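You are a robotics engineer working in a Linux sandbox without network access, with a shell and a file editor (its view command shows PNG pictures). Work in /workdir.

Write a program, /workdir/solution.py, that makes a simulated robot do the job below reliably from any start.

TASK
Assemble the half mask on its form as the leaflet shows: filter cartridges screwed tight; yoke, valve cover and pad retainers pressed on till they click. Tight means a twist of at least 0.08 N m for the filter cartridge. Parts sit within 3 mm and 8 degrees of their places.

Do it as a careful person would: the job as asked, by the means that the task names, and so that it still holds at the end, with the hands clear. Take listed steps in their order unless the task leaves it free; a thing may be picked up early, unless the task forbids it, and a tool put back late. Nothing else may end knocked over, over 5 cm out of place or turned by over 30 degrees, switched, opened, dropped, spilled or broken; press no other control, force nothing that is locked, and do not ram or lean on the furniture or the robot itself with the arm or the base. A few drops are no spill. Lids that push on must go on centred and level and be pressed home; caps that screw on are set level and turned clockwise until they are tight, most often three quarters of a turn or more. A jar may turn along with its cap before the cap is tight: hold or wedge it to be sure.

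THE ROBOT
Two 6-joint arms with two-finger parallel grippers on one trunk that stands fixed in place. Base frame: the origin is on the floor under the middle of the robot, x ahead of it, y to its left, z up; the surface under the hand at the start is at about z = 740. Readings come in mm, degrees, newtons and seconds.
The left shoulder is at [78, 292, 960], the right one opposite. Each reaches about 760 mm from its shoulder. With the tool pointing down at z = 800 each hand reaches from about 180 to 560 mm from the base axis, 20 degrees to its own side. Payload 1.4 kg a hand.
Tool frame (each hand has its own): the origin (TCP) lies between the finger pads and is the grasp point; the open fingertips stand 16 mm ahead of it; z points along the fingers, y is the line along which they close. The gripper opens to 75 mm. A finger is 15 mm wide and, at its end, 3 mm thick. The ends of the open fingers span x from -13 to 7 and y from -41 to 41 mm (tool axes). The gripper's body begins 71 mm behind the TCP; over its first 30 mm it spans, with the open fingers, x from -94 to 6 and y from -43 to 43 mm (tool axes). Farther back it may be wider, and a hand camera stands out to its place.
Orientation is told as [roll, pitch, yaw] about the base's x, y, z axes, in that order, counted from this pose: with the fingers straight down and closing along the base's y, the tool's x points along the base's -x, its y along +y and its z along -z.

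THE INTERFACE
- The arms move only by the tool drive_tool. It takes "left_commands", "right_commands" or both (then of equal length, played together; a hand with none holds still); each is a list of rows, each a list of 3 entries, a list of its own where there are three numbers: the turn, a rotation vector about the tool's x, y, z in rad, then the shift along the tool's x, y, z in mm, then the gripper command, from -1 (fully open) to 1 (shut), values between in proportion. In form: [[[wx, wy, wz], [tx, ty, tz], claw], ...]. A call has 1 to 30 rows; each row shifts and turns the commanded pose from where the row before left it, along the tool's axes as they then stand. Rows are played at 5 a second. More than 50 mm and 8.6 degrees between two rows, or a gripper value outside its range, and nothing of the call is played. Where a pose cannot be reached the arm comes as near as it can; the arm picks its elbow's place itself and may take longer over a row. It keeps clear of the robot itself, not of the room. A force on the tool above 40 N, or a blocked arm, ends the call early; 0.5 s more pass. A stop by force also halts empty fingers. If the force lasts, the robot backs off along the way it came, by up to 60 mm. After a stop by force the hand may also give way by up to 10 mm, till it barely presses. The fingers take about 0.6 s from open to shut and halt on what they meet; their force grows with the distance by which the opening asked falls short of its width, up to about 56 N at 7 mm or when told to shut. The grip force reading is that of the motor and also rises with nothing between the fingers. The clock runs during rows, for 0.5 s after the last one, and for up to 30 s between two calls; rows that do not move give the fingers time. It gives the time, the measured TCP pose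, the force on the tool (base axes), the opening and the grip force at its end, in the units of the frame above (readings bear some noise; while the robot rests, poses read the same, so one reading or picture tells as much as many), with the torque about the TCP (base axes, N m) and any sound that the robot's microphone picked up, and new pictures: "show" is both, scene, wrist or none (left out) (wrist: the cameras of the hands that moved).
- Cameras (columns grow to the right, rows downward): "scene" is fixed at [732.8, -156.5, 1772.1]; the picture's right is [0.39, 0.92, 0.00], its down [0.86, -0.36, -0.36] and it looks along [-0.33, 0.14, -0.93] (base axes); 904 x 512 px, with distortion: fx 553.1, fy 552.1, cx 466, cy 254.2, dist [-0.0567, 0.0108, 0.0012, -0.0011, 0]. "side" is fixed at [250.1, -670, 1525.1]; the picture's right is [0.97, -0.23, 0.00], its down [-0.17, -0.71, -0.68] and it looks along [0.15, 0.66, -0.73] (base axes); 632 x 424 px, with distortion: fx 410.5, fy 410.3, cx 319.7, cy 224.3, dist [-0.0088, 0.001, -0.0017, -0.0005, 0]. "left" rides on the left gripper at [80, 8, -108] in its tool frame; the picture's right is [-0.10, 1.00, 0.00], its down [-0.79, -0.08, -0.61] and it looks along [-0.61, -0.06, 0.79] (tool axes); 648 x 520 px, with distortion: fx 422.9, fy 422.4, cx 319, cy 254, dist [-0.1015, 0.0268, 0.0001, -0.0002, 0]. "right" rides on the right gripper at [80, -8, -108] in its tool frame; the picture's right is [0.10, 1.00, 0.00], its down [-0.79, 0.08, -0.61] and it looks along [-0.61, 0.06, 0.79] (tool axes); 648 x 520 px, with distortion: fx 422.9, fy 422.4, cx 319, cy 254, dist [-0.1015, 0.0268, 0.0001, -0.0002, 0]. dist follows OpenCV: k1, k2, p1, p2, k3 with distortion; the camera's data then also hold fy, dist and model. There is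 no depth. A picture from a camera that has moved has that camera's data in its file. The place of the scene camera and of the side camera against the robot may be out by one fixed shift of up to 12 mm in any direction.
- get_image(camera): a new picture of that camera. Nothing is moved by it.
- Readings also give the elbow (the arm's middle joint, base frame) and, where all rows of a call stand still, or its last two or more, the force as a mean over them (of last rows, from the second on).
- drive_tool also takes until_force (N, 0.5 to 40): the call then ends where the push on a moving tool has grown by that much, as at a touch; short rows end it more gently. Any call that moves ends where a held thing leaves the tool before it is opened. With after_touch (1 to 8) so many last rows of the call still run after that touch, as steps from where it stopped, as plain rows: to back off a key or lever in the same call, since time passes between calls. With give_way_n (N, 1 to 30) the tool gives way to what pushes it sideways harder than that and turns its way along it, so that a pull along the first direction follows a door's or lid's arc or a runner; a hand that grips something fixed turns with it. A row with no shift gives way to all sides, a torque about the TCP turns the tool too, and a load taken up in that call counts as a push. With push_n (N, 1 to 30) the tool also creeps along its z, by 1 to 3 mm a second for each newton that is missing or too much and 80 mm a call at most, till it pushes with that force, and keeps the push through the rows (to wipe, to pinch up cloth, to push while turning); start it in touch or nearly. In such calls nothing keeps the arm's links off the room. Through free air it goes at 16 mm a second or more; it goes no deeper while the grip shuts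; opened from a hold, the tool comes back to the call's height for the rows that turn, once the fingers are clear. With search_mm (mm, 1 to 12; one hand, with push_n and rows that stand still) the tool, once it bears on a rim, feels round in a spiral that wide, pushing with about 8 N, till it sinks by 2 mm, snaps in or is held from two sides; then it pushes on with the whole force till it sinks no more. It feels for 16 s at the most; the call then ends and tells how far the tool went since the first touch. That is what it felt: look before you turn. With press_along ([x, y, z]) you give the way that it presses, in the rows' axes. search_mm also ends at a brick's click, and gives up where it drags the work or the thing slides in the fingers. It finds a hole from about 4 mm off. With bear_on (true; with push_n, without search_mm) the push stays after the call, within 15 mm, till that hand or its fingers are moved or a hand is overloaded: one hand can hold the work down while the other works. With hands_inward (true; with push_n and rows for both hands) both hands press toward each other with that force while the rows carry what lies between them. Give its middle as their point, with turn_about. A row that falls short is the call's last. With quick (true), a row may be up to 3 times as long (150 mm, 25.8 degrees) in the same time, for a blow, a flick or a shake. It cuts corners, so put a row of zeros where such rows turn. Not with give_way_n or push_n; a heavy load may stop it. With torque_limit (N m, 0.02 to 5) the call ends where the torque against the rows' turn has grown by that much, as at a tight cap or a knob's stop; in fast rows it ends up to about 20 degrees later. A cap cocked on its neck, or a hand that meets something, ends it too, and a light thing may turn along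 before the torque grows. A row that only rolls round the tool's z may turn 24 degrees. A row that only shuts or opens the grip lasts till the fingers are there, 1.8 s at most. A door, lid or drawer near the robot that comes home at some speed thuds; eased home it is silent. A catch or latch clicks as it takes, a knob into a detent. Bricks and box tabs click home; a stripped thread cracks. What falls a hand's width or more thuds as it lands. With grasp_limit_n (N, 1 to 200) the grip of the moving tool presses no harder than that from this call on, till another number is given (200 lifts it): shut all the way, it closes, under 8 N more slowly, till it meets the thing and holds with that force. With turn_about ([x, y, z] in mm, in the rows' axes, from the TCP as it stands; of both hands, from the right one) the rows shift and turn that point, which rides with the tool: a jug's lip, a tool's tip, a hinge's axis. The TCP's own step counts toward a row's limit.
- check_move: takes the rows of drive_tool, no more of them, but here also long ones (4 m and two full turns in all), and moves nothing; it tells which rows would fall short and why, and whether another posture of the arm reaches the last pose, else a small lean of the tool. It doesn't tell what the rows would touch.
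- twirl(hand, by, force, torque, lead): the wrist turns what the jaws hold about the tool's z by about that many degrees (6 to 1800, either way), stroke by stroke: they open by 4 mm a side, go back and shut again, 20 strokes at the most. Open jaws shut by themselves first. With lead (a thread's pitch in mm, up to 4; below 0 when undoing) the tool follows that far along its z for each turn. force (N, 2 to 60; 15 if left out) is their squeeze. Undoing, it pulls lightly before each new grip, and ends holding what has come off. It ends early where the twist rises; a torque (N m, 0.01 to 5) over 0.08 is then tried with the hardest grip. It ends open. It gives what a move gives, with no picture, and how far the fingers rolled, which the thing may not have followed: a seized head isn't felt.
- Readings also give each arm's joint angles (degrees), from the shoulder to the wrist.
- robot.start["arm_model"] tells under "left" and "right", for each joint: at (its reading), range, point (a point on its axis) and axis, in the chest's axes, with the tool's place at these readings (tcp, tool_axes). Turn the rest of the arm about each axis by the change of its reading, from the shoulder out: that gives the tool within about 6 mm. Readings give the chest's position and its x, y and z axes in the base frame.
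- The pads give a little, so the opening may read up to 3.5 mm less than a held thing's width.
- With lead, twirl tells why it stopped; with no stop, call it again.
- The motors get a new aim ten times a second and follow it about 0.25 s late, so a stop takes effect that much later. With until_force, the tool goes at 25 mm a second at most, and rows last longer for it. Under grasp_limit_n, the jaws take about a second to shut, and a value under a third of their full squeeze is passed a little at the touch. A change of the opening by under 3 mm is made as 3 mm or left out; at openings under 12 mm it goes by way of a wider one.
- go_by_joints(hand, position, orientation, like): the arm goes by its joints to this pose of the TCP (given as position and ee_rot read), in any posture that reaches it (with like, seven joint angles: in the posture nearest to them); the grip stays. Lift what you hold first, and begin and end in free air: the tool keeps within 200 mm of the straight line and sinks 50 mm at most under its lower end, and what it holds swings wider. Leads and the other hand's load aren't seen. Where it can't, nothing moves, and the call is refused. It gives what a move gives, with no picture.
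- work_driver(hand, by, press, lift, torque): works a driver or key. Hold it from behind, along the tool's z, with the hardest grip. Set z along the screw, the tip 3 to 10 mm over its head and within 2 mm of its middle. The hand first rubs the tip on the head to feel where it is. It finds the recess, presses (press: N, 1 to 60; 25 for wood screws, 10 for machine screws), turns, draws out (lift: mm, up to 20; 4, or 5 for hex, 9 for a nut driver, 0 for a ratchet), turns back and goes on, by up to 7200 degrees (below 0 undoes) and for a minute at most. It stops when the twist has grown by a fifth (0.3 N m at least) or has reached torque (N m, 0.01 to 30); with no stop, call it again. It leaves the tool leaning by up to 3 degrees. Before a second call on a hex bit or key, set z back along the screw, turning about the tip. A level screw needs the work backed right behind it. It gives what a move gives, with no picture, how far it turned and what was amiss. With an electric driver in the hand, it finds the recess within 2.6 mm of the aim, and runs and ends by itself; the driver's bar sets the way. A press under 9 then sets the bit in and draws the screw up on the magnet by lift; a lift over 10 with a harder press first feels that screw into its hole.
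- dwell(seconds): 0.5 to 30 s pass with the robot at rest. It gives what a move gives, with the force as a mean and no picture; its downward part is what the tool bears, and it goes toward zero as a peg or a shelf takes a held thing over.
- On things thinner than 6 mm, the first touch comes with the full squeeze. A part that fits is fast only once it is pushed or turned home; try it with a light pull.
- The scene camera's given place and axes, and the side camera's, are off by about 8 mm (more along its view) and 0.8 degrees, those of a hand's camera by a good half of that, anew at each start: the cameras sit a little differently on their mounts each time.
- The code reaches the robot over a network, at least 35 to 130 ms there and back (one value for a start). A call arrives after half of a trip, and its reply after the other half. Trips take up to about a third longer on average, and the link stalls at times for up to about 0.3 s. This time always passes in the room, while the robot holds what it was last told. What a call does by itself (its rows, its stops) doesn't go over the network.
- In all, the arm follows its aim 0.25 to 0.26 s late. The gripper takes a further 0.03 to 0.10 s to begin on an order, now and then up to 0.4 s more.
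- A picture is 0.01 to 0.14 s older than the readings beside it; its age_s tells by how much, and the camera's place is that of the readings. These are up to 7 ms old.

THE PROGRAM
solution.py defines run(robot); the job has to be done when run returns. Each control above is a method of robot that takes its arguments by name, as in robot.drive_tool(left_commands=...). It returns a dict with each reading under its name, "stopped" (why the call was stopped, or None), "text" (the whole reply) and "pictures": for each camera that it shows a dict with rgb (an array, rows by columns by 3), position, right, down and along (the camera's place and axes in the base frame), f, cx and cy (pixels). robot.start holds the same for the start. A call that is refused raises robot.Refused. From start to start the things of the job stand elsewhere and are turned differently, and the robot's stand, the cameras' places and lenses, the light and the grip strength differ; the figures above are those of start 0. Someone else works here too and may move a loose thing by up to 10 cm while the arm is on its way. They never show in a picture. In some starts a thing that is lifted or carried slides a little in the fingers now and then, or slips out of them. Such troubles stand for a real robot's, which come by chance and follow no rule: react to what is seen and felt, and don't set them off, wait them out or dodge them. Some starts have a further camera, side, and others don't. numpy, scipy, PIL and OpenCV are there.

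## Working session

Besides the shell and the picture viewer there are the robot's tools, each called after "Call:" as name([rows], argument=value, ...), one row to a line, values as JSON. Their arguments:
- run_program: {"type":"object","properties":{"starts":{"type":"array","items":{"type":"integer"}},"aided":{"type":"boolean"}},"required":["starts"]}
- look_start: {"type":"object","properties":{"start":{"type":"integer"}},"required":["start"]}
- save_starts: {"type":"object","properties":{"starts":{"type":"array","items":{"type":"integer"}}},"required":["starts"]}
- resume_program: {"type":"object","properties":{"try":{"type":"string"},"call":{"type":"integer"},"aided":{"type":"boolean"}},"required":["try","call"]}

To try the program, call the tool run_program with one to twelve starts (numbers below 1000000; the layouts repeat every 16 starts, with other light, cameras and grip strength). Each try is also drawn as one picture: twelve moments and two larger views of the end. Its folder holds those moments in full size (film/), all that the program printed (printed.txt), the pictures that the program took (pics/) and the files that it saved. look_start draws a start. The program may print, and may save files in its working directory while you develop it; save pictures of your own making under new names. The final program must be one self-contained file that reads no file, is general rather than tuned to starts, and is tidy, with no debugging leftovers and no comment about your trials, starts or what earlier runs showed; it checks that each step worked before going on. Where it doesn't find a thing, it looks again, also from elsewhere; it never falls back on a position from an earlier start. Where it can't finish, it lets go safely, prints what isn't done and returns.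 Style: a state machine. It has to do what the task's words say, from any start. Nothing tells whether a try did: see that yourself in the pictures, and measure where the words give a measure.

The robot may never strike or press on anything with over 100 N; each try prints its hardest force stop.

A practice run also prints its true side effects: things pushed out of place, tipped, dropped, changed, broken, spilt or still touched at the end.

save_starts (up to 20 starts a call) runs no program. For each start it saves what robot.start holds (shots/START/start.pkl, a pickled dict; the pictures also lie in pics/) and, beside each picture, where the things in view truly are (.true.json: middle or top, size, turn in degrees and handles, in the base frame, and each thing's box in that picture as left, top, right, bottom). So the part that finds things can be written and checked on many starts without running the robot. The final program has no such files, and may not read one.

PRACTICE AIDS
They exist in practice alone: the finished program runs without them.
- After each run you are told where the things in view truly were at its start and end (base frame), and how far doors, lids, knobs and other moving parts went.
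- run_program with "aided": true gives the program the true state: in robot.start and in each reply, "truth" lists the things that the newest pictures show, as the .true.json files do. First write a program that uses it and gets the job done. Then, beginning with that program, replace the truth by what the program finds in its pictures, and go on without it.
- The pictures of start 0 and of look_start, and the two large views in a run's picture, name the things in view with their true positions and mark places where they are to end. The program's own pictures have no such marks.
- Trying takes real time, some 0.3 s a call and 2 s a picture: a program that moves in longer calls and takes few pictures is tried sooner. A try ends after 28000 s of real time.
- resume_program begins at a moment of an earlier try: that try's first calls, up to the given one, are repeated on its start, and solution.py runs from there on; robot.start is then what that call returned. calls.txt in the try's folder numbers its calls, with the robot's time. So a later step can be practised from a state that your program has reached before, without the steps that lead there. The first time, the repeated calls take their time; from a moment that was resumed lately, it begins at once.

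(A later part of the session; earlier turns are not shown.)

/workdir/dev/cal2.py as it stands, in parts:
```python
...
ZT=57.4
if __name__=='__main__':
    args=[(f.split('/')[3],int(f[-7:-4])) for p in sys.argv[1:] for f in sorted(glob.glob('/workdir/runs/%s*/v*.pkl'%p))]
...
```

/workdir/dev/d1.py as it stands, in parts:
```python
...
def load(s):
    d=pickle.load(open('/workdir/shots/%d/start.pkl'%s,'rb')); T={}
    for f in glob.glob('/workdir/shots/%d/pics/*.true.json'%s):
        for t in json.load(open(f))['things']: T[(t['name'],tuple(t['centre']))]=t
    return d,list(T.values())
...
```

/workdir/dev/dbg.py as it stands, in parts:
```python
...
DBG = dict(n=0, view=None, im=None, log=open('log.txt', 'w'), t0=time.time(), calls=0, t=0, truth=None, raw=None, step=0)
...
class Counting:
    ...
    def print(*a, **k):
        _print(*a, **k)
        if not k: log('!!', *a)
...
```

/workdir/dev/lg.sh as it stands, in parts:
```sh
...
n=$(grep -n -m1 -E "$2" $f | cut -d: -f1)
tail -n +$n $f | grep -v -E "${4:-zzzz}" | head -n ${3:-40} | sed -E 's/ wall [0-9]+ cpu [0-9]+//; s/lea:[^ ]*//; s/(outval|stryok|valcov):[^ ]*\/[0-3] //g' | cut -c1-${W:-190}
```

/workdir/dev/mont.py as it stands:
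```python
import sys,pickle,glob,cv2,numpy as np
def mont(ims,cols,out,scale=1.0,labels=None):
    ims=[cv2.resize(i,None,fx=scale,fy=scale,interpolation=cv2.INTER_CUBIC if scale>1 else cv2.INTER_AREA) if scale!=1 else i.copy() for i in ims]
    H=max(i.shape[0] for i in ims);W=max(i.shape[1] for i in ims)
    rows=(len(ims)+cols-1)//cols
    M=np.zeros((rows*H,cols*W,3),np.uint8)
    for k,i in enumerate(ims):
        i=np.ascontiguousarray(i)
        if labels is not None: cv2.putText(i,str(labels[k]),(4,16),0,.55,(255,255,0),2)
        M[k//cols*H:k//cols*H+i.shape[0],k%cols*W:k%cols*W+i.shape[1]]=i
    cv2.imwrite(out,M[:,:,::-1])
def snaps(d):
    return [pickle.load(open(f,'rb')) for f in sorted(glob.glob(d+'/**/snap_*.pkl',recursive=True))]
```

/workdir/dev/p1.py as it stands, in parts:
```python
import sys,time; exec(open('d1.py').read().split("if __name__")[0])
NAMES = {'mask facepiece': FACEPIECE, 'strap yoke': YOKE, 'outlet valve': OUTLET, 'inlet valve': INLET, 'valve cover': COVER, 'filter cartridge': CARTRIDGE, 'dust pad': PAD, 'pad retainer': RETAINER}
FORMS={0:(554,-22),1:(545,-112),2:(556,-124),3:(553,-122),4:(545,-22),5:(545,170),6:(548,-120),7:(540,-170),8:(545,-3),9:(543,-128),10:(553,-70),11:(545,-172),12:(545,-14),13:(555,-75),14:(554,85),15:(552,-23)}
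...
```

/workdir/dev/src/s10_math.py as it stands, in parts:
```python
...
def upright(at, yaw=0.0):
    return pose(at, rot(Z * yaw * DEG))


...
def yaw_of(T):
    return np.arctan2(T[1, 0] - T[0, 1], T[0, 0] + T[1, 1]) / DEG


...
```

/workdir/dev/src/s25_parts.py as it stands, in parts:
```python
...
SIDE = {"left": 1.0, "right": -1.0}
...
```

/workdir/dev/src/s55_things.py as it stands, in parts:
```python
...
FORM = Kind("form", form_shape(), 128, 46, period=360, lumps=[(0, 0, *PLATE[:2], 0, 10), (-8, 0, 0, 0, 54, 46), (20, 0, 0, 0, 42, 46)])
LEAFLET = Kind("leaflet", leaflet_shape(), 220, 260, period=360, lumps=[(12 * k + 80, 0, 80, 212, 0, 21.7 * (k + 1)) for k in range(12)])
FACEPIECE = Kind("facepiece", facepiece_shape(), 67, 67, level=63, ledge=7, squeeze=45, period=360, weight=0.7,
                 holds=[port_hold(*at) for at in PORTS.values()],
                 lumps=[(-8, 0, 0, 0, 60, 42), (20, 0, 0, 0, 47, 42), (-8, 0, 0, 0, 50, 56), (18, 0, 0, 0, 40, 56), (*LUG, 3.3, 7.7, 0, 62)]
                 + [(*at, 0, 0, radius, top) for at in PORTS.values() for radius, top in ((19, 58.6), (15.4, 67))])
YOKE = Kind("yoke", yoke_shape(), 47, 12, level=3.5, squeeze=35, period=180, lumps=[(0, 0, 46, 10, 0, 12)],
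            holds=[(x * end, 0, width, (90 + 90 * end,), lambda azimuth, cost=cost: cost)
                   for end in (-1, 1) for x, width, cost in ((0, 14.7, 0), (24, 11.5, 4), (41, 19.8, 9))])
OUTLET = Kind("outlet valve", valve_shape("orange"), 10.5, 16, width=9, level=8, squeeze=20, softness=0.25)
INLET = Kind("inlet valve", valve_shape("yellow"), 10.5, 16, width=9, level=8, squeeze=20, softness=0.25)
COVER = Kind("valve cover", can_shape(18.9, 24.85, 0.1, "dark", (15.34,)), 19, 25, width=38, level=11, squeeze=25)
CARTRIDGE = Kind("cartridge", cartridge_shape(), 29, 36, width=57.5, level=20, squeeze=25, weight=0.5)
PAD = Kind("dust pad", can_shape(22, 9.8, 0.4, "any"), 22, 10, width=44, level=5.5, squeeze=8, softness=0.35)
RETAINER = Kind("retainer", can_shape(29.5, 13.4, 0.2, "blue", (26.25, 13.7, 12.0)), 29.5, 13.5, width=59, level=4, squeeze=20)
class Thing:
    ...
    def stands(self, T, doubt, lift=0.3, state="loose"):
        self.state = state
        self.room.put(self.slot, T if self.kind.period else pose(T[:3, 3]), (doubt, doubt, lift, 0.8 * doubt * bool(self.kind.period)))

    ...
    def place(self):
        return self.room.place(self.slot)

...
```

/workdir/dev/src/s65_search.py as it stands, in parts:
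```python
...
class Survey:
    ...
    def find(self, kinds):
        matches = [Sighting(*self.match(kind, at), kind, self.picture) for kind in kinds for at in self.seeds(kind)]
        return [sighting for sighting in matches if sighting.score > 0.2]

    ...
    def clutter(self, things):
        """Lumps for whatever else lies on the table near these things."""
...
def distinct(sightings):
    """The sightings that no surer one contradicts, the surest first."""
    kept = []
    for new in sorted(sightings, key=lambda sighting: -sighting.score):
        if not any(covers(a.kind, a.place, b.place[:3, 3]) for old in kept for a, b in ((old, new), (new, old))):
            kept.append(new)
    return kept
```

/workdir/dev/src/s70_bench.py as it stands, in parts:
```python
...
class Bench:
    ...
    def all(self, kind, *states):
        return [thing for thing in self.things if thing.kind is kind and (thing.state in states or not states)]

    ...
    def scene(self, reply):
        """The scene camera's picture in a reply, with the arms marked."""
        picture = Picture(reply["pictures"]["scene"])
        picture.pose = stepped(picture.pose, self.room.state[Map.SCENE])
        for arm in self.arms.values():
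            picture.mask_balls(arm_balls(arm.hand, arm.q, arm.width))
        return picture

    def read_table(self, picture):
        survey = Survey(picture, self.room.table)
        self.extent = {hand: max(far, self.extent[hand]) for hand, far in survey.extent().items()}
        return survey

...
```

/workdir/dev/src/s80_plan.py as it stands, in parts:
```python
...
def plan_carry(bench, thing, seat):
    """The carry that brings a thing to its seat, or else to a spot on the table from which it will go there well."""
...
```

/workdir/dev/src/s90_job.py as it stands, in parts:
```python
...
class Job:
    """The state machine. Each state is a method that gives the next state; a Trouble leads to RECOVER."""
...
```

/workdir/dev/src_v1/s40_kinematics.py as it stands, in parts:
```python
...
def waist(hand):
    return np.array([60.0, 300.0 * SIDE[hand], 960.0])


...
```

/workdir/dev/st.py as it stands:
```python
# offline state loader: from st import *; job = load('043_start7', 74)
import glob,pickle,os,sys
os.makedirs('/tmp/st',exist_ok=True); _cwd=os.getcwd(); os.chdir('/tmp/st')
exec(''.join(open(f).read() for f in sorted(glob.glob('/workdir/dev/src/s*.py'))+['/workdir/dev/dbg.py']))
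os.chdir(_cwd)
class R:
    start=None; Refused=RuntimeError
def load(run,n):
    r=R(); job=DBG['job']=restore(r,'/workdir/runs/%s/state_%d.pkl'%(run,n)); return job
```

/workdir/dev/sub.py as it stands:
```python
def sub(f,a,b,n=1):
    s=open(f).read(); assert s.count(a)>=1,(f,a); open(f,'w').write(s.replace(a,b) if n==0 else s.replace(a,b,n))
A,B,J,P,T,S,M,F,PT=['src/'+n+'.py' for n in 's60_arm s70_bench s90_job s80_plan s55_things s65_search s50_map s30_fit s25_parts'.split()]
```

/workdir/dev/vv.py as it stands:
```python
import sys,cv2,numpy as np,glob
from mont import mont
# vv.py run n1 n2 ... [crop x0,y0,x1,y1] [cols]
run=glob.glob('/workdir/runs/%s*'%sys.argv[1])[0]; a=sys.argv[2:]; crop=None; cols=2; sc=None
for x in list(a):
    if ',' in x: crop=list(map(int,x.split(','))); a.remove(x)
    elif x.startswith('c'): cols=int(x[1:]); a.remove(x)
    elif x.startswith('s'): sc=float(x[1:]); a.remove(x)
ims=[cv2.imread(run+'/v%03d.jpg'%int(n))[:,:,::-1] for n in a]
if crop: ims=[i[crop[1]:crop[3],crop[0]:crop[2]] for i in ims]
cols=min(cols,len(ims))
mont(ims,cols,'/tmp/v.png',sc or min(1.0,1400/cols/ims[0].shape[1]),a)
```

```bash
cd /workdir/dev; f=/workdir/runs/046_start2/log.txt; sed -n '327,345p' $f | sed -E 's/ wall [0-9]+ cpu [0-9]+//; s/\| .*//' | cut -c1-170; grep -E '^(42[6-9]|43[0-3]) ' /workdir/runs/046_start2/calls.txt | tr '\n' ';'; echo; f=/workdir/runs/046_start3/log.txt; sed -n '545,575p' $f | sed -E 's/ wall [0-9]+ cpu [0-9]+//; s/\| .*//' | cut -c1-170; python vv.py 046_start2 91 90 c2
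```

```text
!! SCREW: something is in the hand's way
== c431 t586 RECOVER cartridge right 
      grip [75] moved [ -1.7   0.2 -13.5]
== c432 t587 SURVEY cartridge right 
  things form fix 543,-130 
== c437 t602 CHOOSE cartridge right 
== c437 t602 INSPECT cartridge right 
    v092 see facepiece OK s 0.71 n 222 sur 1.1 at [ 544.  -129.   751.8] -1.4 drift [ 0.2 -0.3 -0.4]
    v092 see cartridge OK s 0.83 n 56 sur 0.9 at [547.5 -88.9 815.2] 0.0 drift [-0.5 -0.2 -0.4]
   measure cartridge [ 1.58 -0.58  5.81]
== c438 t602 SCREW cartridge right 
    v093 see facepiece OK s 0.64 n 90 sur 2.7 at [ 545.1 -129.2  752.3] -1.2 drift [-2.8  0.9 -2.6]
    v093 see cartridge OK s 0.90 n 312 sur 3.0 at [550.  -88.4 816. ] 0.0 drift [-2.5  0.3 -1.2]
   measure cartridge [1.67 1.5  4.29]
      settle True 3 [0.8 0.1 1.4]
      grip [0] moved [-4.4  0.3 -4.1]
      work 2 [-0. -0. -4.] F [12.5, 5.1, 4.7] T [0.01, 0.28, -0.04] az 72 None
      work 27 [-0. -0. -4.] F [-4.6, -2.8, 2.4] T [0.09, -0.01, 0.05] az -24 None
      work 2 [-0. -0. -0.] F [6.3, 3.4, 1.2] T [0.05, 0.02, -0.02] az -24 None
426 576.0 s get_image;427 577.8 s drive_tool;428 582.2 s drive_tool;429 582.3 s get_image;430 585.0 s drive_tool;431 585.8 s go_by_joints;432 587.0 s drive_tool;433 593.7 s drive_tool;
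      settle True 1 [ 0.4 -0.4 -0. ]
    v139 see dust pad OK s 0.86 n 106 sur 1.2 at [ 346.9 -287.3  738. ] 0.0 drift [ 1.  -0.3  1.2]
    v140 load dust pad OK s 0.90 n 83 sur 3.1 moved [-1.8 -0.1 -1.2] [-0.7  1.2  0.3] w 34.2
== c732 t1154 OFFER dust pad right 
    v141 see cartridge OK s 0.85 n 257 sur 0.3 at [ 565.8 -146.3  806.1] 0.0 drift [-0.   0.2  0.3]
    v141 load dust pad OK s 0.91 n 83 sur 3.1 moved [-0. -0.  0.] [ 0.1 -0.  -0. ] w 34.2
   sight [ 1.08 -1.48 25.19] [-0.   0.1 14.9]
      settle True 4 [-0.5  0.3 -0.1]
    v142 see cartridge OK s 0.78 n 237 sur 0.3 at [ 565.8 -146.3  806.1] 0.0 drift [ 0.3 -0.3  0.2]
    v142 load dust pad OK s 0.94 n 83 sur 3.1 moved [ 0.1 -0.  -0.2] [ 0.   0.1 -0. ] w 34.2
   sight [-0.2  -0.41  8.81] [-0. -0. 15.]
    v143 see cartridge OK s 0.79 n 218 sur 0.5 at [ 565.8 -146.3  806.1] 0.0 drift [ 0.6 -0.8  0.3]
    v143 load dust pad OK s 0.71 n 71 sur 2.4 moved [0.3 0.2 0.4] [-0.1 -0.4  0. ] w 34.2
   sight [-0.1  -0.19  0.27] [ 0.2 -0.8 15. ]
  t=1172 c747 STOPPED stopped in row 1 (right hand): the force on the tool passed its limit at 40 N (the readings are from after the stop); the commanded pose is now the 
  t=1172 c747 reply {'stopped in row 1 (right hand)': 'the force on the tool passed its limit at 40 N (the readings are from after the stop); the commanded pose is now th
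      grip [57.6] moved [ 0.9 -2.6  2.3]
== c749 t1177 INSPECT dust pad right 
    v144 see cartridge OK s 0.76 n 221 sur 0.5 at [ 565.8 -146.3  806.1] 0.0 drift [ 0.6 -0.8  0.4]
    v144 see dust pad OK s 0.67 n 82 sur 1.1 at [ 566.8 -145.9  837.9] 0.0 drift [ 0.  -0.1  0.9]
   measure dust pad [ 1.53 -0.35 -0.74]
== c750 t1177 CHOOSE retainer right 
  plan retainer [ 527.5  -285.61] 24.1 right tilt 29.0 w 59 spot None
== c750 t1177 FETCH retainer right 
      grip [75.] moved [0.6 0.  2. ]
    v145 see retainer OK s 0.87 n 307 sur 0.4 at [ 526.3 -286.8  738.3] 0.0 drift [ 0.   0.3 -0.1]
      settle True 1 [-0.5  1.   1.5]
    v146 see retainer OK s 0.88 n 307 sur 0.4 at [ 526.5 -286.6  738.2] 0.0 drift [-0.  -0.1  0.2]
      settle False 4 [1.4 0.5 1.2]
    v147 see retainer OK s 0.85 n 308 sur 0.5 at [ 526.5 -286.6  738.2] 0.0 drift [-0.   0.2  0.3]
      settle True 1 [-0.7 -0.2  0.4]
```

View /tmp/v.png

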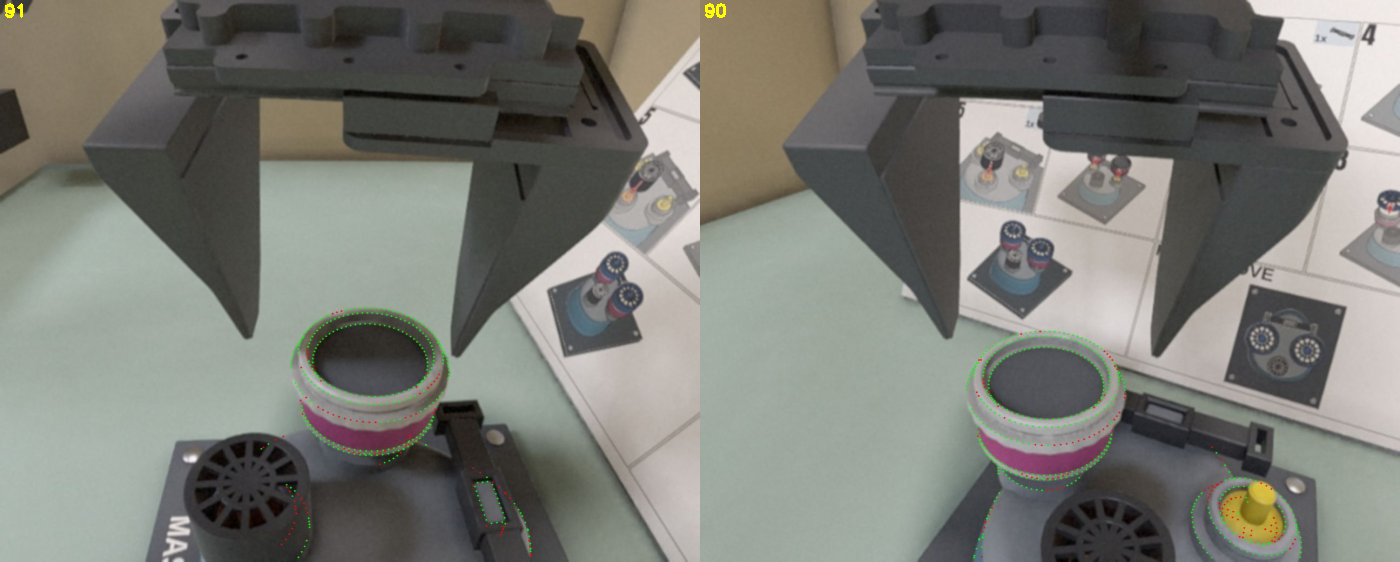

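```bash
cd /workdir/dev; for s in 0 2 3 5 6 7; do echo "-- $s"; awk '/^== .* SCREW/{on=1} /^== .* (CHOOSE|RECOVER)/{on=0} on' /workdir/runs/046_start$s/log.txt | grep -E 'see cartridge|grip \[0\]|work 2 \[-0. -0. -4|^==' | sed -E 's/.*see cartridge.*drift/D/; s/ *grip \[0\] moved/G/; s/ *work 2 .*4.\] F/F/; s/ T .* az/ az/; s/ None//; s/^== .* (left|right) .*/\n\1/' | tr '\n' ' ' | sed -E 's/ +/ /g; s/ (left|right)/\n\1/g' | cut -c1-330; echo; done
```

```text
-- 0

right D [-0.9 0.2 -1. ] G [-0.1 -1.7 -2.5] F [4.2, 2.0, 4.9] az 79 D [-0.9 1.3 -1.8] F [-7.9, -3.7, 1.3] az 79 D [-0.9 0.7 -1.4] G [-3. 1.2 -2.9] F [0.0, -0.6, 3.4] az 79 D [-1.1 0.9 0.1] G [-0.9 0.3 -1.5] F [14.0, 6.2, 1.9] az 80 D [-0.6 0.9 1.9] G [-0.2 0. -1.7] F [5.0, 2.2, 4.3] az 80 D [-0.5 0.7 0.3] G [-1.2 0.2 -3. ] F [6.5
right D [ 0.2 -0.5 0.5] G [ 0.4 0.6 -3.3] F [-0.4, 1.0, 2.8] az 6 D [ 1.1 -1.6 -3.7] G [ 1.2 -0.1 1.8] F [-8.9, 9.6, 1.7] az 6 D [ 1.2 -1.1 -2.9] F [0.7, -1.1, 3.5] az 6 D [ 1.3 -1.2 -1.9] G [-0.7 0. -4.5] F [1.7, -2.6, 4.0] az 6 D [ 1.4 -1.2 -0.8] G [-1.6 -0.7 -4.1] F [0.2, -0.4, 2.7] az 6 D [ 1.6 -1. 0.4] G [-0.3 0.1 -2. ] F [

-- 2

right D [-3.1 -0.9 -1.4]
right D [-2.5 0.3 -1.2] G [-4.4 0.3 -4.1] F [12.5, 5.1, 4.7] az 72 D [-1.9 0.6 -1.6] G [-1.3 0.2 0. ] F [4.6, 1.9, 3.8] az 72 D [-0.7 1.6 -0.8] G [-0.1 0.7 3.1] F [7.5, 3.5, 7.5] az 72 D [0. 0.7 0.7] G [ 0.6 -0.5 4.4] F [3.1, 2.1, 4.3] az 72 D [0.1 0.6 0.1] G [-1.4 0. -5.2] F [1.0, 0.7, 1.7] az 72 D [1.4 0.1 3.2] G [-0.6 0.1 -2.
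right D [-5.1 -1.6 -4.7] G [ 0.1 -0.3 2.7] F [3.9, 1.3, 5.8] az 12 D [-1.3 -0. -0.6] G [ 0. 0.4 -2.8] F [3.1, 0.6, 3.1] az 12 D [-1.3 -0.4 -0.3] G [0.5 0. 2.4] F [-4.1, -1.3, 2.0] az 12 D [-0.9 0.7 0.7] G [0.7 0.2 1.1] F [1.1, 0.3, 2.8] az 12 D [-0.4 0.3 2. ] G [ 0.7 0.3 -1.1] F [3.5, 0.5, 3.1] az 12 D [-0.1 -0.2 3.1] F [2.1, 0.

-- 3

right D [-0.7 0. -0.6] G [-0.8 0.3 -4.7] F [-13.5, -3.2, 0.8] az 76 D [ 0.2 0.3 -2.3] F [-0.1, -0.3, 4.0] az 76 D [-0.2 -0.9 -1.1] G [ 0.1 0.3 -2.6] F [3.6, 1.3, 3.9] az 76 D [ 0.2 -1.1 -0.2] G [ 0.3 0.4 -2.1] F [2.3, 0.2, 3.5] az 76 D [ 0.4 -0.8 1.1] G [ 1.3 -0.8 2. ] F [-0.9, -1.5, 4.6] az 76 D [ 0.1 -0.2 0.4] G [ 0. 0.2 -1.8]
right D [0.4 1. 0.6] G [-2.4 -0.7 -4. ] F [-0.5, -0.7, 2.3] az 30 D [ 0.3 0.8 -1.3] G [-0.2 0.4 -0.9] F [0.7, 0.4, 3.1] az 30 D [ 0.1 0.8 -0.6] G [-0.8 0.2 -1.3] F [0.3, 0.9, 4.6] az 30 D [0.4 0.7 0.5] G [-0.8 0.2 -1.4] F [1.4, 0.1, 5.1] az 30 D [0.5 1.1 1.3] G [-0.8 0.6 -1.2] F [1.0, 0.7, 3.4] az 30 D [0.2 1.5 2.8] G [-0.3 -0.1

-- 5

left D [-0.9 -0.5 -0.8] G [-1. 0.7 -4.2] F [1.3, -0.6, 4.5] az 72 D [-0.1 -0.8 -2. ] G [0.3 1.4 2.6] F [-1.2, -0.2, 4.4] az 72 D [-0.5 0. -0.5] G [ 0.3 1.5 -1.2] F [-2.2, 0.9, 3.0] az 72 D [ 0.7 -0.1 -0.1] G [ 0.6 -0.7 -1.2] F [-2.1, -0.1, 3.6] az 72 D [0.7 0.3 0.8] G [-0.2 0.4 -2.9] F [-3.1, 1.2, 1.8] az 72 D [ 0.6 -0. 1.9] G [
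left D [-0. 0.1 -0.5] G [ 0.4 0.6 -2.7] F [-3.0, 0.8, 1.5] az 18 D [ 0.8 1.7 -2.5] G [-1.4 -0.7 -3.7] F [-2.6, 0.6, 3.2] az 18 D [ 0.4 1. -1.6] G [-0.7 0.4 -1.7] F [3.8, -1.6, 3.7] az 18 D [ 0.3 0.7 -0. ] G [-0.2 -0.7 -2.8] F [1.4, -0.4, 4.6] az 18 D [0.1 0.9 1.2] G [-1.2 -0.1 -3.9] F [4.2, -1.4, 4.5] az 18 D [0.3 1.4 1.9] G [-0

-- 6

right D [-0.2 -0. -0.1] F [7.2, 1.8, 4.9] az 76 D [-0.8 0.1 -2.6] G [-0.3 0.2 -1. ] F [-2.0, 0.0, 2.3] az 76 D [0.2 0.6 0.4] G [ 0.3 -0.4 -1.2] F [-0.7, -0.6, 3.4] az 76 D [ 0.8 -0.2 -0.6] G [-0.4 0.2 1.7] F [2.1, 0.1, 5.6] az 76 D [-0.4 1.8 0.5] G [-0.8 -0.1 -2.2] F [-9.2, -1.9, 3.0] az 76 D [ 1. -0.5 2.2] G [-1.1 -0.2 -2.1] F 
right D [0.4 0.4 0.4] G [-0.9 -0.1 -1.2] F [2.9, 0.8, 6.7] az 27 D [ 0.6 0.9 -2. ] G [-0.3 -0.3 -1. ] F [1.2, 0.5, 2.9] az 27 D [ 0.9 0.4 -0.9] F [3.9, 0.8, 4.1] az 27 D [0.9 0.9 0.1] F [0.8, 0.8, 3.0] az 27 D [ 1. -0.6 1.4] G [-0.8 0.1 -0.9] F [2.6, 0.2, 2.1] az 27 D [0.5 1.1 1. ] G [-1.7 -0.6 -2.4] F [-2.1, 0.0, 4.2] az 27 D [

-- 7

right D [-0.4 -0.2 -0.6] G [ 0.1 -0.5 -1.8] F [1.3, 0.0, 3.3] az 78 D [-0.6 -0.3 -1.9]
right D [-0.3 0.3 -0.4] F [-2.7, -0.3, 2.2] az 77 D [ 0.3 -0.5 -1.3] F [3.0, 0.9, 3.6] az 77 D [ 0.2 -0.3 0.1] G [-0.1 0.5 -1.6] F [2.4, 0.3, 3.2] az 76 D [0.3 0.1 1.4] G [-0.7 -0.5 -4.2] F [-12.9, -2.8, 0.6] az 77 D [0.2 0. 0.3] G [ 0.2 -0.2 -1.4] F [-2.9, -1.1, 1.7] az 76 D [-0.8 -0.7 2.7] G [ 0.4 -0.3 2.1] F [-0.9, 0.0, 3.2] 
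right D [ 0.2 -0.6 -3. ] G [0.7 0. 3. ] F [-4.8, 0.2, 4.3] az 12 D [-0.1 -0.4 -0.3] F [2.6, 0.3, 4.5] az 12 D [-0.1 0.2 -1.3] G [-0.8 -0.2 -2.2] F [-0.5, 0.1, 1.6] az 12 D [0. 0.1 0. ] F [-4.9, -0.4, 1.8] az 12 D [-0. -0.4 1.2] F [0.8, 1.2, 4.5] az 12 D [-0. 0.1 2.2] G [1.2 0.3 0.8] F [11.0, 2.2, 3.6] az 12 D [-0.1 0.3 3.4] G [ 
```

```bash
cd /workdir/dev; grep -l plan_carry t*.py; cat t13.py | head -50; cat src/s65_search.py
```

```text
exec(open('dv2.py').read())
M=pickle.load(open(glob.glob('/workdir/runs/%s*/mot.pkl'%sys.argv[1])[0],'rb'))
prev=None
for i,(h,aim,read,F,tq,ja,w,ff,st) in enumerate(M):
    q=joints_for(h,read); T,ax,pt=chain(h,q); bear=np.cross(ax,T[:3,3]-pt)[:,2]*.5/1000/STIFFNESS/DEG
    want=joints_for(h,aim)-bear
    if prev is not None and i>int(sys.argv[2]) and np.abs(want-prev)[5]<1 and np.abs(q-prev).max()>.1: print(i,'want',(want-prev)[:4].round(2),'miss',(q-want)[:4].round(2),'mm',(read-chain(h,want)[0])[:3,3].round(1), 'dz %.1f'%(chain(h,want)[0]-chain(h,prev)[0])[2,3])
    prev=q


# ---------------------------------------------------------------- finding things by their colours

# Lack of green, warmth and brightness (logarithms, against the table beside it): means, then spreads.
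PAINTS = {
    "table": ((0, 0, -0.1), (0.04, 0.12, 0.45)),
    "white": ((0.095, 0.025, 0.38), (0.045, 0.07, 0.2)),
    "paper": ((0.095, 0.02, 0.15), (0.045, 0.08, 0.45)),
    "pale": ((0.085, 0.035, 0.13), (0.045, 0.07, 0.25)),
    "grey": ((0.115, -0.015, -0.08), (0.045, 0.06, 0.25)),
    "slate": ((0.11, -0.01, -0.55), (0.05, 0.07, 0.28)),
    "black": ((0.1, 0, -1.05), (0.06, 0.08, 0.42)),
    "yellow": ((-0.35, 0.6, -0.27), (0.17, 0.24, 0.4)),
    "orange": ((0.04, 0.62, -0.4), (0.13, 0.24, 0.4)),
    "blue": ((0.11, -0.27, -0.52), (0.07, 0.16, 0.35)),
    "wood": ((0.04, 0.36, -0.05), (0.08, 0.13, 0.35)),
}


def circle(radius, z, count=16, at=(0, 0)):
    angle = np.arange(count) * 2 * np.pi / count
    return np.c_[at[0] + radius * np.cos(angle), at[1] + radius * np.sin(angle), np.full(count, z)]


def frame(length, width, z):
    corners = np.array([(length, width, z), (-length, width, z), (-length, -width, z), (length, -width, z)], float)
    return np.vstack([np.linspace(a, b, 7, endpoint=False) for a, b in zip(corners, np.roll(corners, -1, 0))])


def strips(rises, offsets):
    return np.array([UPSLOPE * max(s, 0) + X * min(s, 0) + Y * y for s in rises for y in offsets])


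def oval(length, width, z):
    return np.c_[egg(length, width)[::4], np.full(24, z)]


# For each kind: patches of points with their paint. The first marks its middle, the last lies round it.
PATCHES = {
    FORM: [("wood", np.vstack([circle(20, 40), oval(52, 42, 20)])), ("slate", np.vstack([frame(88, 78, 10), oval(78, 68, 10)])),
           ("table", frame(104, 94, 0))],
    LEAFLET: [("paper", strips((8, 30, 60, 90), np.linspace(-200, 200, 9))),
              ("table", np.vstack([strips((-8, -20, -32), np.linspace(-200, 200, 7)), strips((0, 12), (-245, -222, 222, 245))]))],
    FACEPIECE: [("grey", np.vstack([circle(8, 55), oval(30, 24, 54), oval(52, 44, 47)])),
                ("slate", np.vstack([circle(5.5, 63, 8, at) for at in PORTS.values()])), ("table", oval(76, 66, 0))],
    YOKE: [("black", np.linspace((-44, 0, 9), (44, 0, 9), 16)), ("table", frame(54, 16, 3))],
    OUTLET: [("orange", np.vstack([circle(2, 6, 4), circle(6, 2, 8)])), ("table", circle(17, 0))],
    INLET: [("yellow", np.vstack([circle(2, 6, 4), circle(6, 2, 8)])), ("table", circle(17, 0))],
    COVER: [("black", np.vstack([circle(6, 24, 6), circle(15, 22)])), ("table", circle(26, 0))],
    CARTRIDGE: [("slate", np.vstack([circle(6, 32, 6), circle(15, 32)])), ("pale", circle(25.5, 33)), ("table", circle(36, 12))],
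    PAD: [("white", np.vstack([circle(7, 10, 6), circle(18, 10)])), ("table", circle(29, 0))],
    RETAINER: [("blue", np.vstack([circle(8, 13, 8), circle(25, 12)])), ("table", circle(37, 0))],
}


class Survey:
    """A picture of the table, with its colours told against the table's own."""

    STEP = 3.0
    GRID = np.stack(np.meshgrid(np.arange(180, 880, STEP), np.arange(-760, 660, STEP), indexing="ij"), -1)

    def __init__(self, picture, table):
        self.picture, self.table, self.back = picture, table, inv(picture.pose)
        red, green, blue = np.moveaxis(np.log(picture.rgb + 4), -1, 0)
        tone = np.dstack([(red + blue) / 2 - green, (red - blue) / 2, (red + green + blue) / 3])
        samples, shown = self.level(tone, 0)
        samples = samples[shown]
        usual = np.percentile(samples, (30, 50, 50), 0).diagonal() if len(samples) else np.zeros(3)
        for width in (0.05, 0.03, 0.02):
            weights = np.exp(-0.5 * (((samples - usual) / (width, 2 * width, 20 * width)) ** 2).sum(-1))
            usual = (weights @ samples + usual) / (weights.sum() + 1)
        size, local = int(55 * picture.focal[0] / (picture.pose[2, 3] - table)), usual
        for width in (0.035, 0.025):
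            bare = np.exp(-0.5 * (((tone - local) / (width, 2 * width, 16 * width)) ** 2).sum(-1)) * (picture.blocked == 0)
            sums = cv2.blur(cv2.blur(np.dstack([bare[..., None] * tone, bare]), (2 * size + 1,) * 2), (size + 1,) * 2)
            local = (sums[..., :3] + 0.02 * usual) / (sums[..., 3:] + 0.02)
        self.paints = {name: np.exp(-0.5 * (((tone - local - mean) / width) ** 2).sum(-1)).astype(np.float32)
                       for name, (mean, width) in PAINTS.items()}

    def level(self, image, height):
        """An image laid on the grid at a height over the table, and which of its cells show."""
        seen = apply(self.back, np.dstack([self.GRID, np.full(self.GRID.shape[:2], self.table + height)]))
        return self.picture.sample(self.picture.project(seen), image), self.picture.shows(seen)

    def seeds(self, kind):
        """Places where there is a patch of a kind's main paint, of about its size."""
        paint, points = PATCHES[kind][0]
        image, shown = self.level(self.paints[paint], points[:, 2].mean())
        size = np.sqrt(points[:, :2].var(0).prod() ** 0.5 + 30) / self.STEP
        inner, outer = (cv2.GaussianBlur(image * shown, (0, 0), k * size) for k in (1, 2.2))
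        response = inner - outer
        peaks = (response == ndimage.maximum_filter(response, 7)) & (response > 0.04)
        return self.GRID[peaks][np.argsort(-response[peaks])[:10]]

    def scores(self, kind, places, yaw):
        """How well a kind, turned by a yaw, matches at each of the places: from 0 to 1."""
        R, patches, score = rot(Z * yaw * DEG), PATCHES[kind], 1.0
        for paint, points in patches:
            if paint == "table":
                points = points[~kind.shape.hides(points + (0, 0, 0.5), (self.picture.pose[:3, 3] - places.mean(0)) @ R)]
            seen = apply(self.back, places[:, None] + points @ R.T)
            shown, pixels = self.picture.shows(seen), self.picture.project(seen)
            shares = shown / np.maximum(shown.sum(1, keepdims=True), 0.85 * len(points))
            score = score * (self.picture.sample(pixels, self.paints[paint]) * shares).sum(1)
        spill = (self.picture.sample(pixels, self.paints[patches[0][0]]) * shares).sum(1)
        return score ** (2 / len(patches)) * (1 - spill) ** 3

    def match(self, kind, at):
        """The best score of a kind near a place, and its pose. The leaflet faces the robot."""
        grid = np.stack(np.meshgrid(*[np.linspace(-1, 1, 7)] * 2), -1).reshape(-1, 2)
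        reach, yaws = (170, np.arange(-24, 25, 12)) if kind is LEAFLET else (0.25 * kind.radius + 3, np.arange(0, max(kind.period, 1), 12))
        for narrowing in (1, 3, 9):
            places = np.c_[at + grid * reach / narrowing, np.full(len(grid), self.table)]
            scores = np.array([self.scores(kind, places, yaw) for yaw in yaws])
            turn, place = np.unravel_index(scores.argmax(), scores.shape)
            at, yaw = places[place, :2], yaws[turn]
            yaws = yaw + np.unique(np.arange(-2, 3) * 4 / narrowing * bool(kind.period))
            if scores.max() < 0.05:
                break
        return scores.max(), upright((*at, self.table), yaw)

    def find(self, kinds):
        matches = [Sighting(*self.match(kind, at), kind, self.picture) for kind in kinds for at in self.seeds(kind)]
        return [sighting for sighting in matches if sighting.score > 0.2]

    def extent(self):
        """How far the bare table is seen to go to each side."""
        bare, shown = self.level(self.paints["table"], 0)
        y = self.GRID[0, ndimage.binary_opening((bare > 0.8) & shown, np.ones((20, 4))).any(0), 1]
        return {hand: (side * y).max(initial=0) for hand, side in SIDE.items()}

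    def clutter(self, things):
        """Lumps for whatever else lies on the table near these things."""
        bare, shown = self.level(self.paints["table"], 0)
        taken = cv2.blur(((bare < 0.05) & shown).astype(np.float32), (5, 5))[::5, ::5] > 0.6
        cells = self.GRID[::5, ::5][taken]
        points = np.c_[cells, np.full(len(cells), -1e3), np.zeros(len(cells))]
        gaps = [(clearances(points, t.kind.lumps_at(t.place)), 15 + 0.7 * t.kind.height) for t in things]
        keep = np.all([gap > own for gap, own in gaps], 0) & np.any([gap < 170 for gap, _ in gaps], 0)
        return [(x, y, 0, 0, 0, 12, self.table + 28) for x, y in cells[keep]]


Sighting = collections.namedtuple("Sighting", "score place kind picture")


def covers(kind, T, point):
    """Whether a point lies well within the footprint of a thing at T."""
    return clearances(np.array([(*point[:2], -1e3, 0)]), kind.lumps_at(T))[0] < 10 - 0.1 * kind.radius


def distinct(sightings):
    """The sightings that no surer one contradicts, the surest first."""
    kept = []
    for new in sorted(sightings, key=lambda sighting: -sighting.score):
        if not any(covers(a.kind, a.place, b.place[:3, 3]) for old in kept for a, b in ((old, new), (new, old))):
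            kept.append(new)
    return kept
```

```bash
cd /workdir/dev; cat > pl.py <<'E'
# offline planning over layouts, with things at their true places: python pl.py [starts]
from st import *
import json
NAMES={'mask facepiece':FACEPIECE,'inlet valve':INLET,'outlet valve':OUTLET,'dust pad':PAD,'valve cover':COVER,'strap yoke':YOKE,'filter cartridge':CARTRIDGE,'pad retainer':RETAINER}
def layout(n):
    r=R(); r.start=pickle.load(open('/workdir/shots/%d/start.pkl'%n,'rb')); job=DBG['job']=Job(r); b=job.bench
    b.room.state[:12]=0
    s=b.read_table(b.scene(r.start)); found=distinct(s.find([FORM,LEAFLET]))
    for k in (FORM,LEAFLET): b.all(k)[0].stands(next(f for f in found if f.kind is k).place,1,state='fixed')
    seen=[]
    for f in sorted(glob.glob('/workdir/shots/%d/pics/*.true.json'%n)):
        d=json.load(open(f)); d=d if isinstance(d,list) else next(v for v in d.values() if isinstance(v,list))
        for t in d:
            if t['name'] in NAMES and (t['name'],t['centre']) not in seen:
                seen.append((t['name'],t['centre'])); k=NAMES[t['name']]
                b.all(k,'missing')[0].stands(upright((*t['centre'][:2],740),t['yaw']+90*(k is FACEPIECE)),1)
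    b.clutter=s.clutter([t for t in b.things if t.standing])
    return job
if __name__=='__main__':
  for n in map(int,sys.argv[1:] or range(16)):
    job=layout(n); b=job.bench; out=[]; t0=time.time()
    for seat in job.seats:
        plans=[(plan_carry(b,t,seat),t) for t in b.all(seat.kind,'loose')]
        if not plans: out.append('%s unseen'%seat.kind.name); seat.part=b.all(seat.kind,'missing')[0]; seat.part.stands(seat.place,1,state='fixed'); continue
        c,t=max(plans,key=lambda p:p[0].score); p=t.place[:3,3]; d=min(np.hypot(*(p-waist(h))[:2]) for h in SIDE)
        if c.score<11 or c.spot is not None: out.append('%s(%d,%d/%d r%d) %.0f%s'%(seat.kind.name[:8],*p[:2],yaw_of(t.place),d,c.score,'' if c.score<-90 else ' t%d%s'%(seat.kind.tilts[c.grip],' stage' if c.spot is not None else '')))
        seat.part=t; t.stands(seat.place,1,state='fixed')
    print(n,'form %d,%d'%tuple(job.bench.all(FORM)[0].place[:2,3]),'|',' | '.join(out),'| %.0fs'%(time.time()-t0),flush=True)
E
(python pl.py 0 1 2 3 4 5 6 7 > /tmp/pl1.txt 2>&1 &  python pl.py 8 9 10 11 12 13 14 15 > /tmp/pl2.txt 2>&1; wait); cat /tmp/pl1.txt /tmp/pl2.txt | cut -c1-330
```

```text
0 form 565,-15 | yoke(436,254/157 r378) 7 t35 | 3s
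1 form 540,-109 | yoke(624,222/-95 r569) -99 | inlet va(643,-25/0 r644) 12 t44 stage | 5s
Traceback (most recent call last):
  File "/workdir/dev/pl.py", line 21, in <module>
    job=layout(n); b=job.bench; out=[]; t0=time.time()
  File "/workdir/dev/pl.py", line 9, in layout
    for k in (FORM,LEAFLET): b.all(k)[0].stands(next(f for f in found if f.kind is k).place,1,state='fixed')
                                                ~~~~^^^^^^^^^^^^^^^^^^^^^^^^^^^^^^^^^
StopIteration
8 form 540,3 | facepiec(717,336/155 r657) 18 t53 stage | yoke(228,97/-140 r263) 6 t-10 stage | retainer(716,-327/0 r656) 17 t47 stage | 5s
9 form 535,-131 | yoke(569,324/25 r509) 12 t14 stage | 3s
10 form 568,-76 | yoke(623,300/-36 r563) 6 t29 stage | inlet va(468,276/0 r408) 21 t11 stage | 3s
Traceback (most recent call last):
  File "/workdir/dev/pl.py", line 21, in <module>
    job=layout(n); b=job.bench; out=[]; t0=time.time()
  File "/workdir/dev/pl.py", line 9, in layout
    for k in (FORM,LEAFLET): b.all(k)[0].stands(next(f for f in found if f.kind is k).place,1,state='fixed')
                                                ~~~~^^^^^^^^^^^^^^^^^^^^^^^^^^^^^^^^^
StopIteration
```

```bash
cd /workdir/dev; python - <<'E'
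from sub import *
sub('pl.py',"    for k in (FORM,LEAFLET): b.all(k)[0].stands(next(f for f in found if f.kind is k).place,1,state='fixed')","""    P={f.kind:f.place for f in found[::-1]}
    if len(P)<2: print('   (guessed)',[k.name for k in P])
    y=next(iter(P.values()))[1,3] if P else -120
    for k,x in ((FORM,555),(LEAFLET,705)): b.all(k)[0].stands(P.get(k,upright((x,y,740))),1,state='fixed')""")
E
(python pl.py 2 3 4 5 6 7 > /tmp/pl1.txt 2>&1 &  python pl.py 11 12 13 14 15 > /tmp/pl2.txt 2>&1; wait); cat /tmp/pl1.txt /tmp/pl2.txt | cut -c1-330
```

```text
   (guessed) ['leaflet']
2 form 555,-82 | facepiec(633,300/-121 r573) 15 t26 stage | 3s
3 form 558,-120 | yoke(683,183/-162 r633) 9 t44 stage | inlet va(638,265/0 r579) 22 t32 stage | retainer(729,-427/0 r680) 18 t50 stage | 4s
4 form 543,-17 | yoke(757,355/-67 r699) -99 | retainer(774,-307/0 r714) -99 | 4s
5 form 543,164 | retainer(422,-255/0 r364) 19 t11 stage | retainer(566,-236/0 r510) 20 t17 stage | 5s
6 form 552,-124 |  | 4s
   (guessed) ['leaflet']
7 form 555,-124 | facepiec(614,17/-90 r622) 21 t53 stage | yoke(710,213/143 r655) 9 t47 stage | 4s
   (guessed) ['leaflet']
11 form 555,-231 | facepiec(697,179/-157 r648) 18 t50 stage | inlet va(630,49/0 r622) 22 t41 stage | 5s
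12 form 536,-8 |  | 4s
13 form 561,-78 | facepiec(603,138/-159 r566) 15 t-19 stage | 3s
14 form 572,103 | outlet v(695,475/0 r658) 22 t47 stage | cartridg(474,-226/0 r420) 20 t20 stage | cartridg(741,-185/0 r690) 18 t53 stage | 5s
15 form 549,-22 | yoke(370,209/169 r323) 9 t29 | inlet va(733,323/0 r673) 21 t50 stage | valve co(678,16/0 r680) -99 | cartridg(744,-292/0 r684) 17 t53 stage | 5s
```

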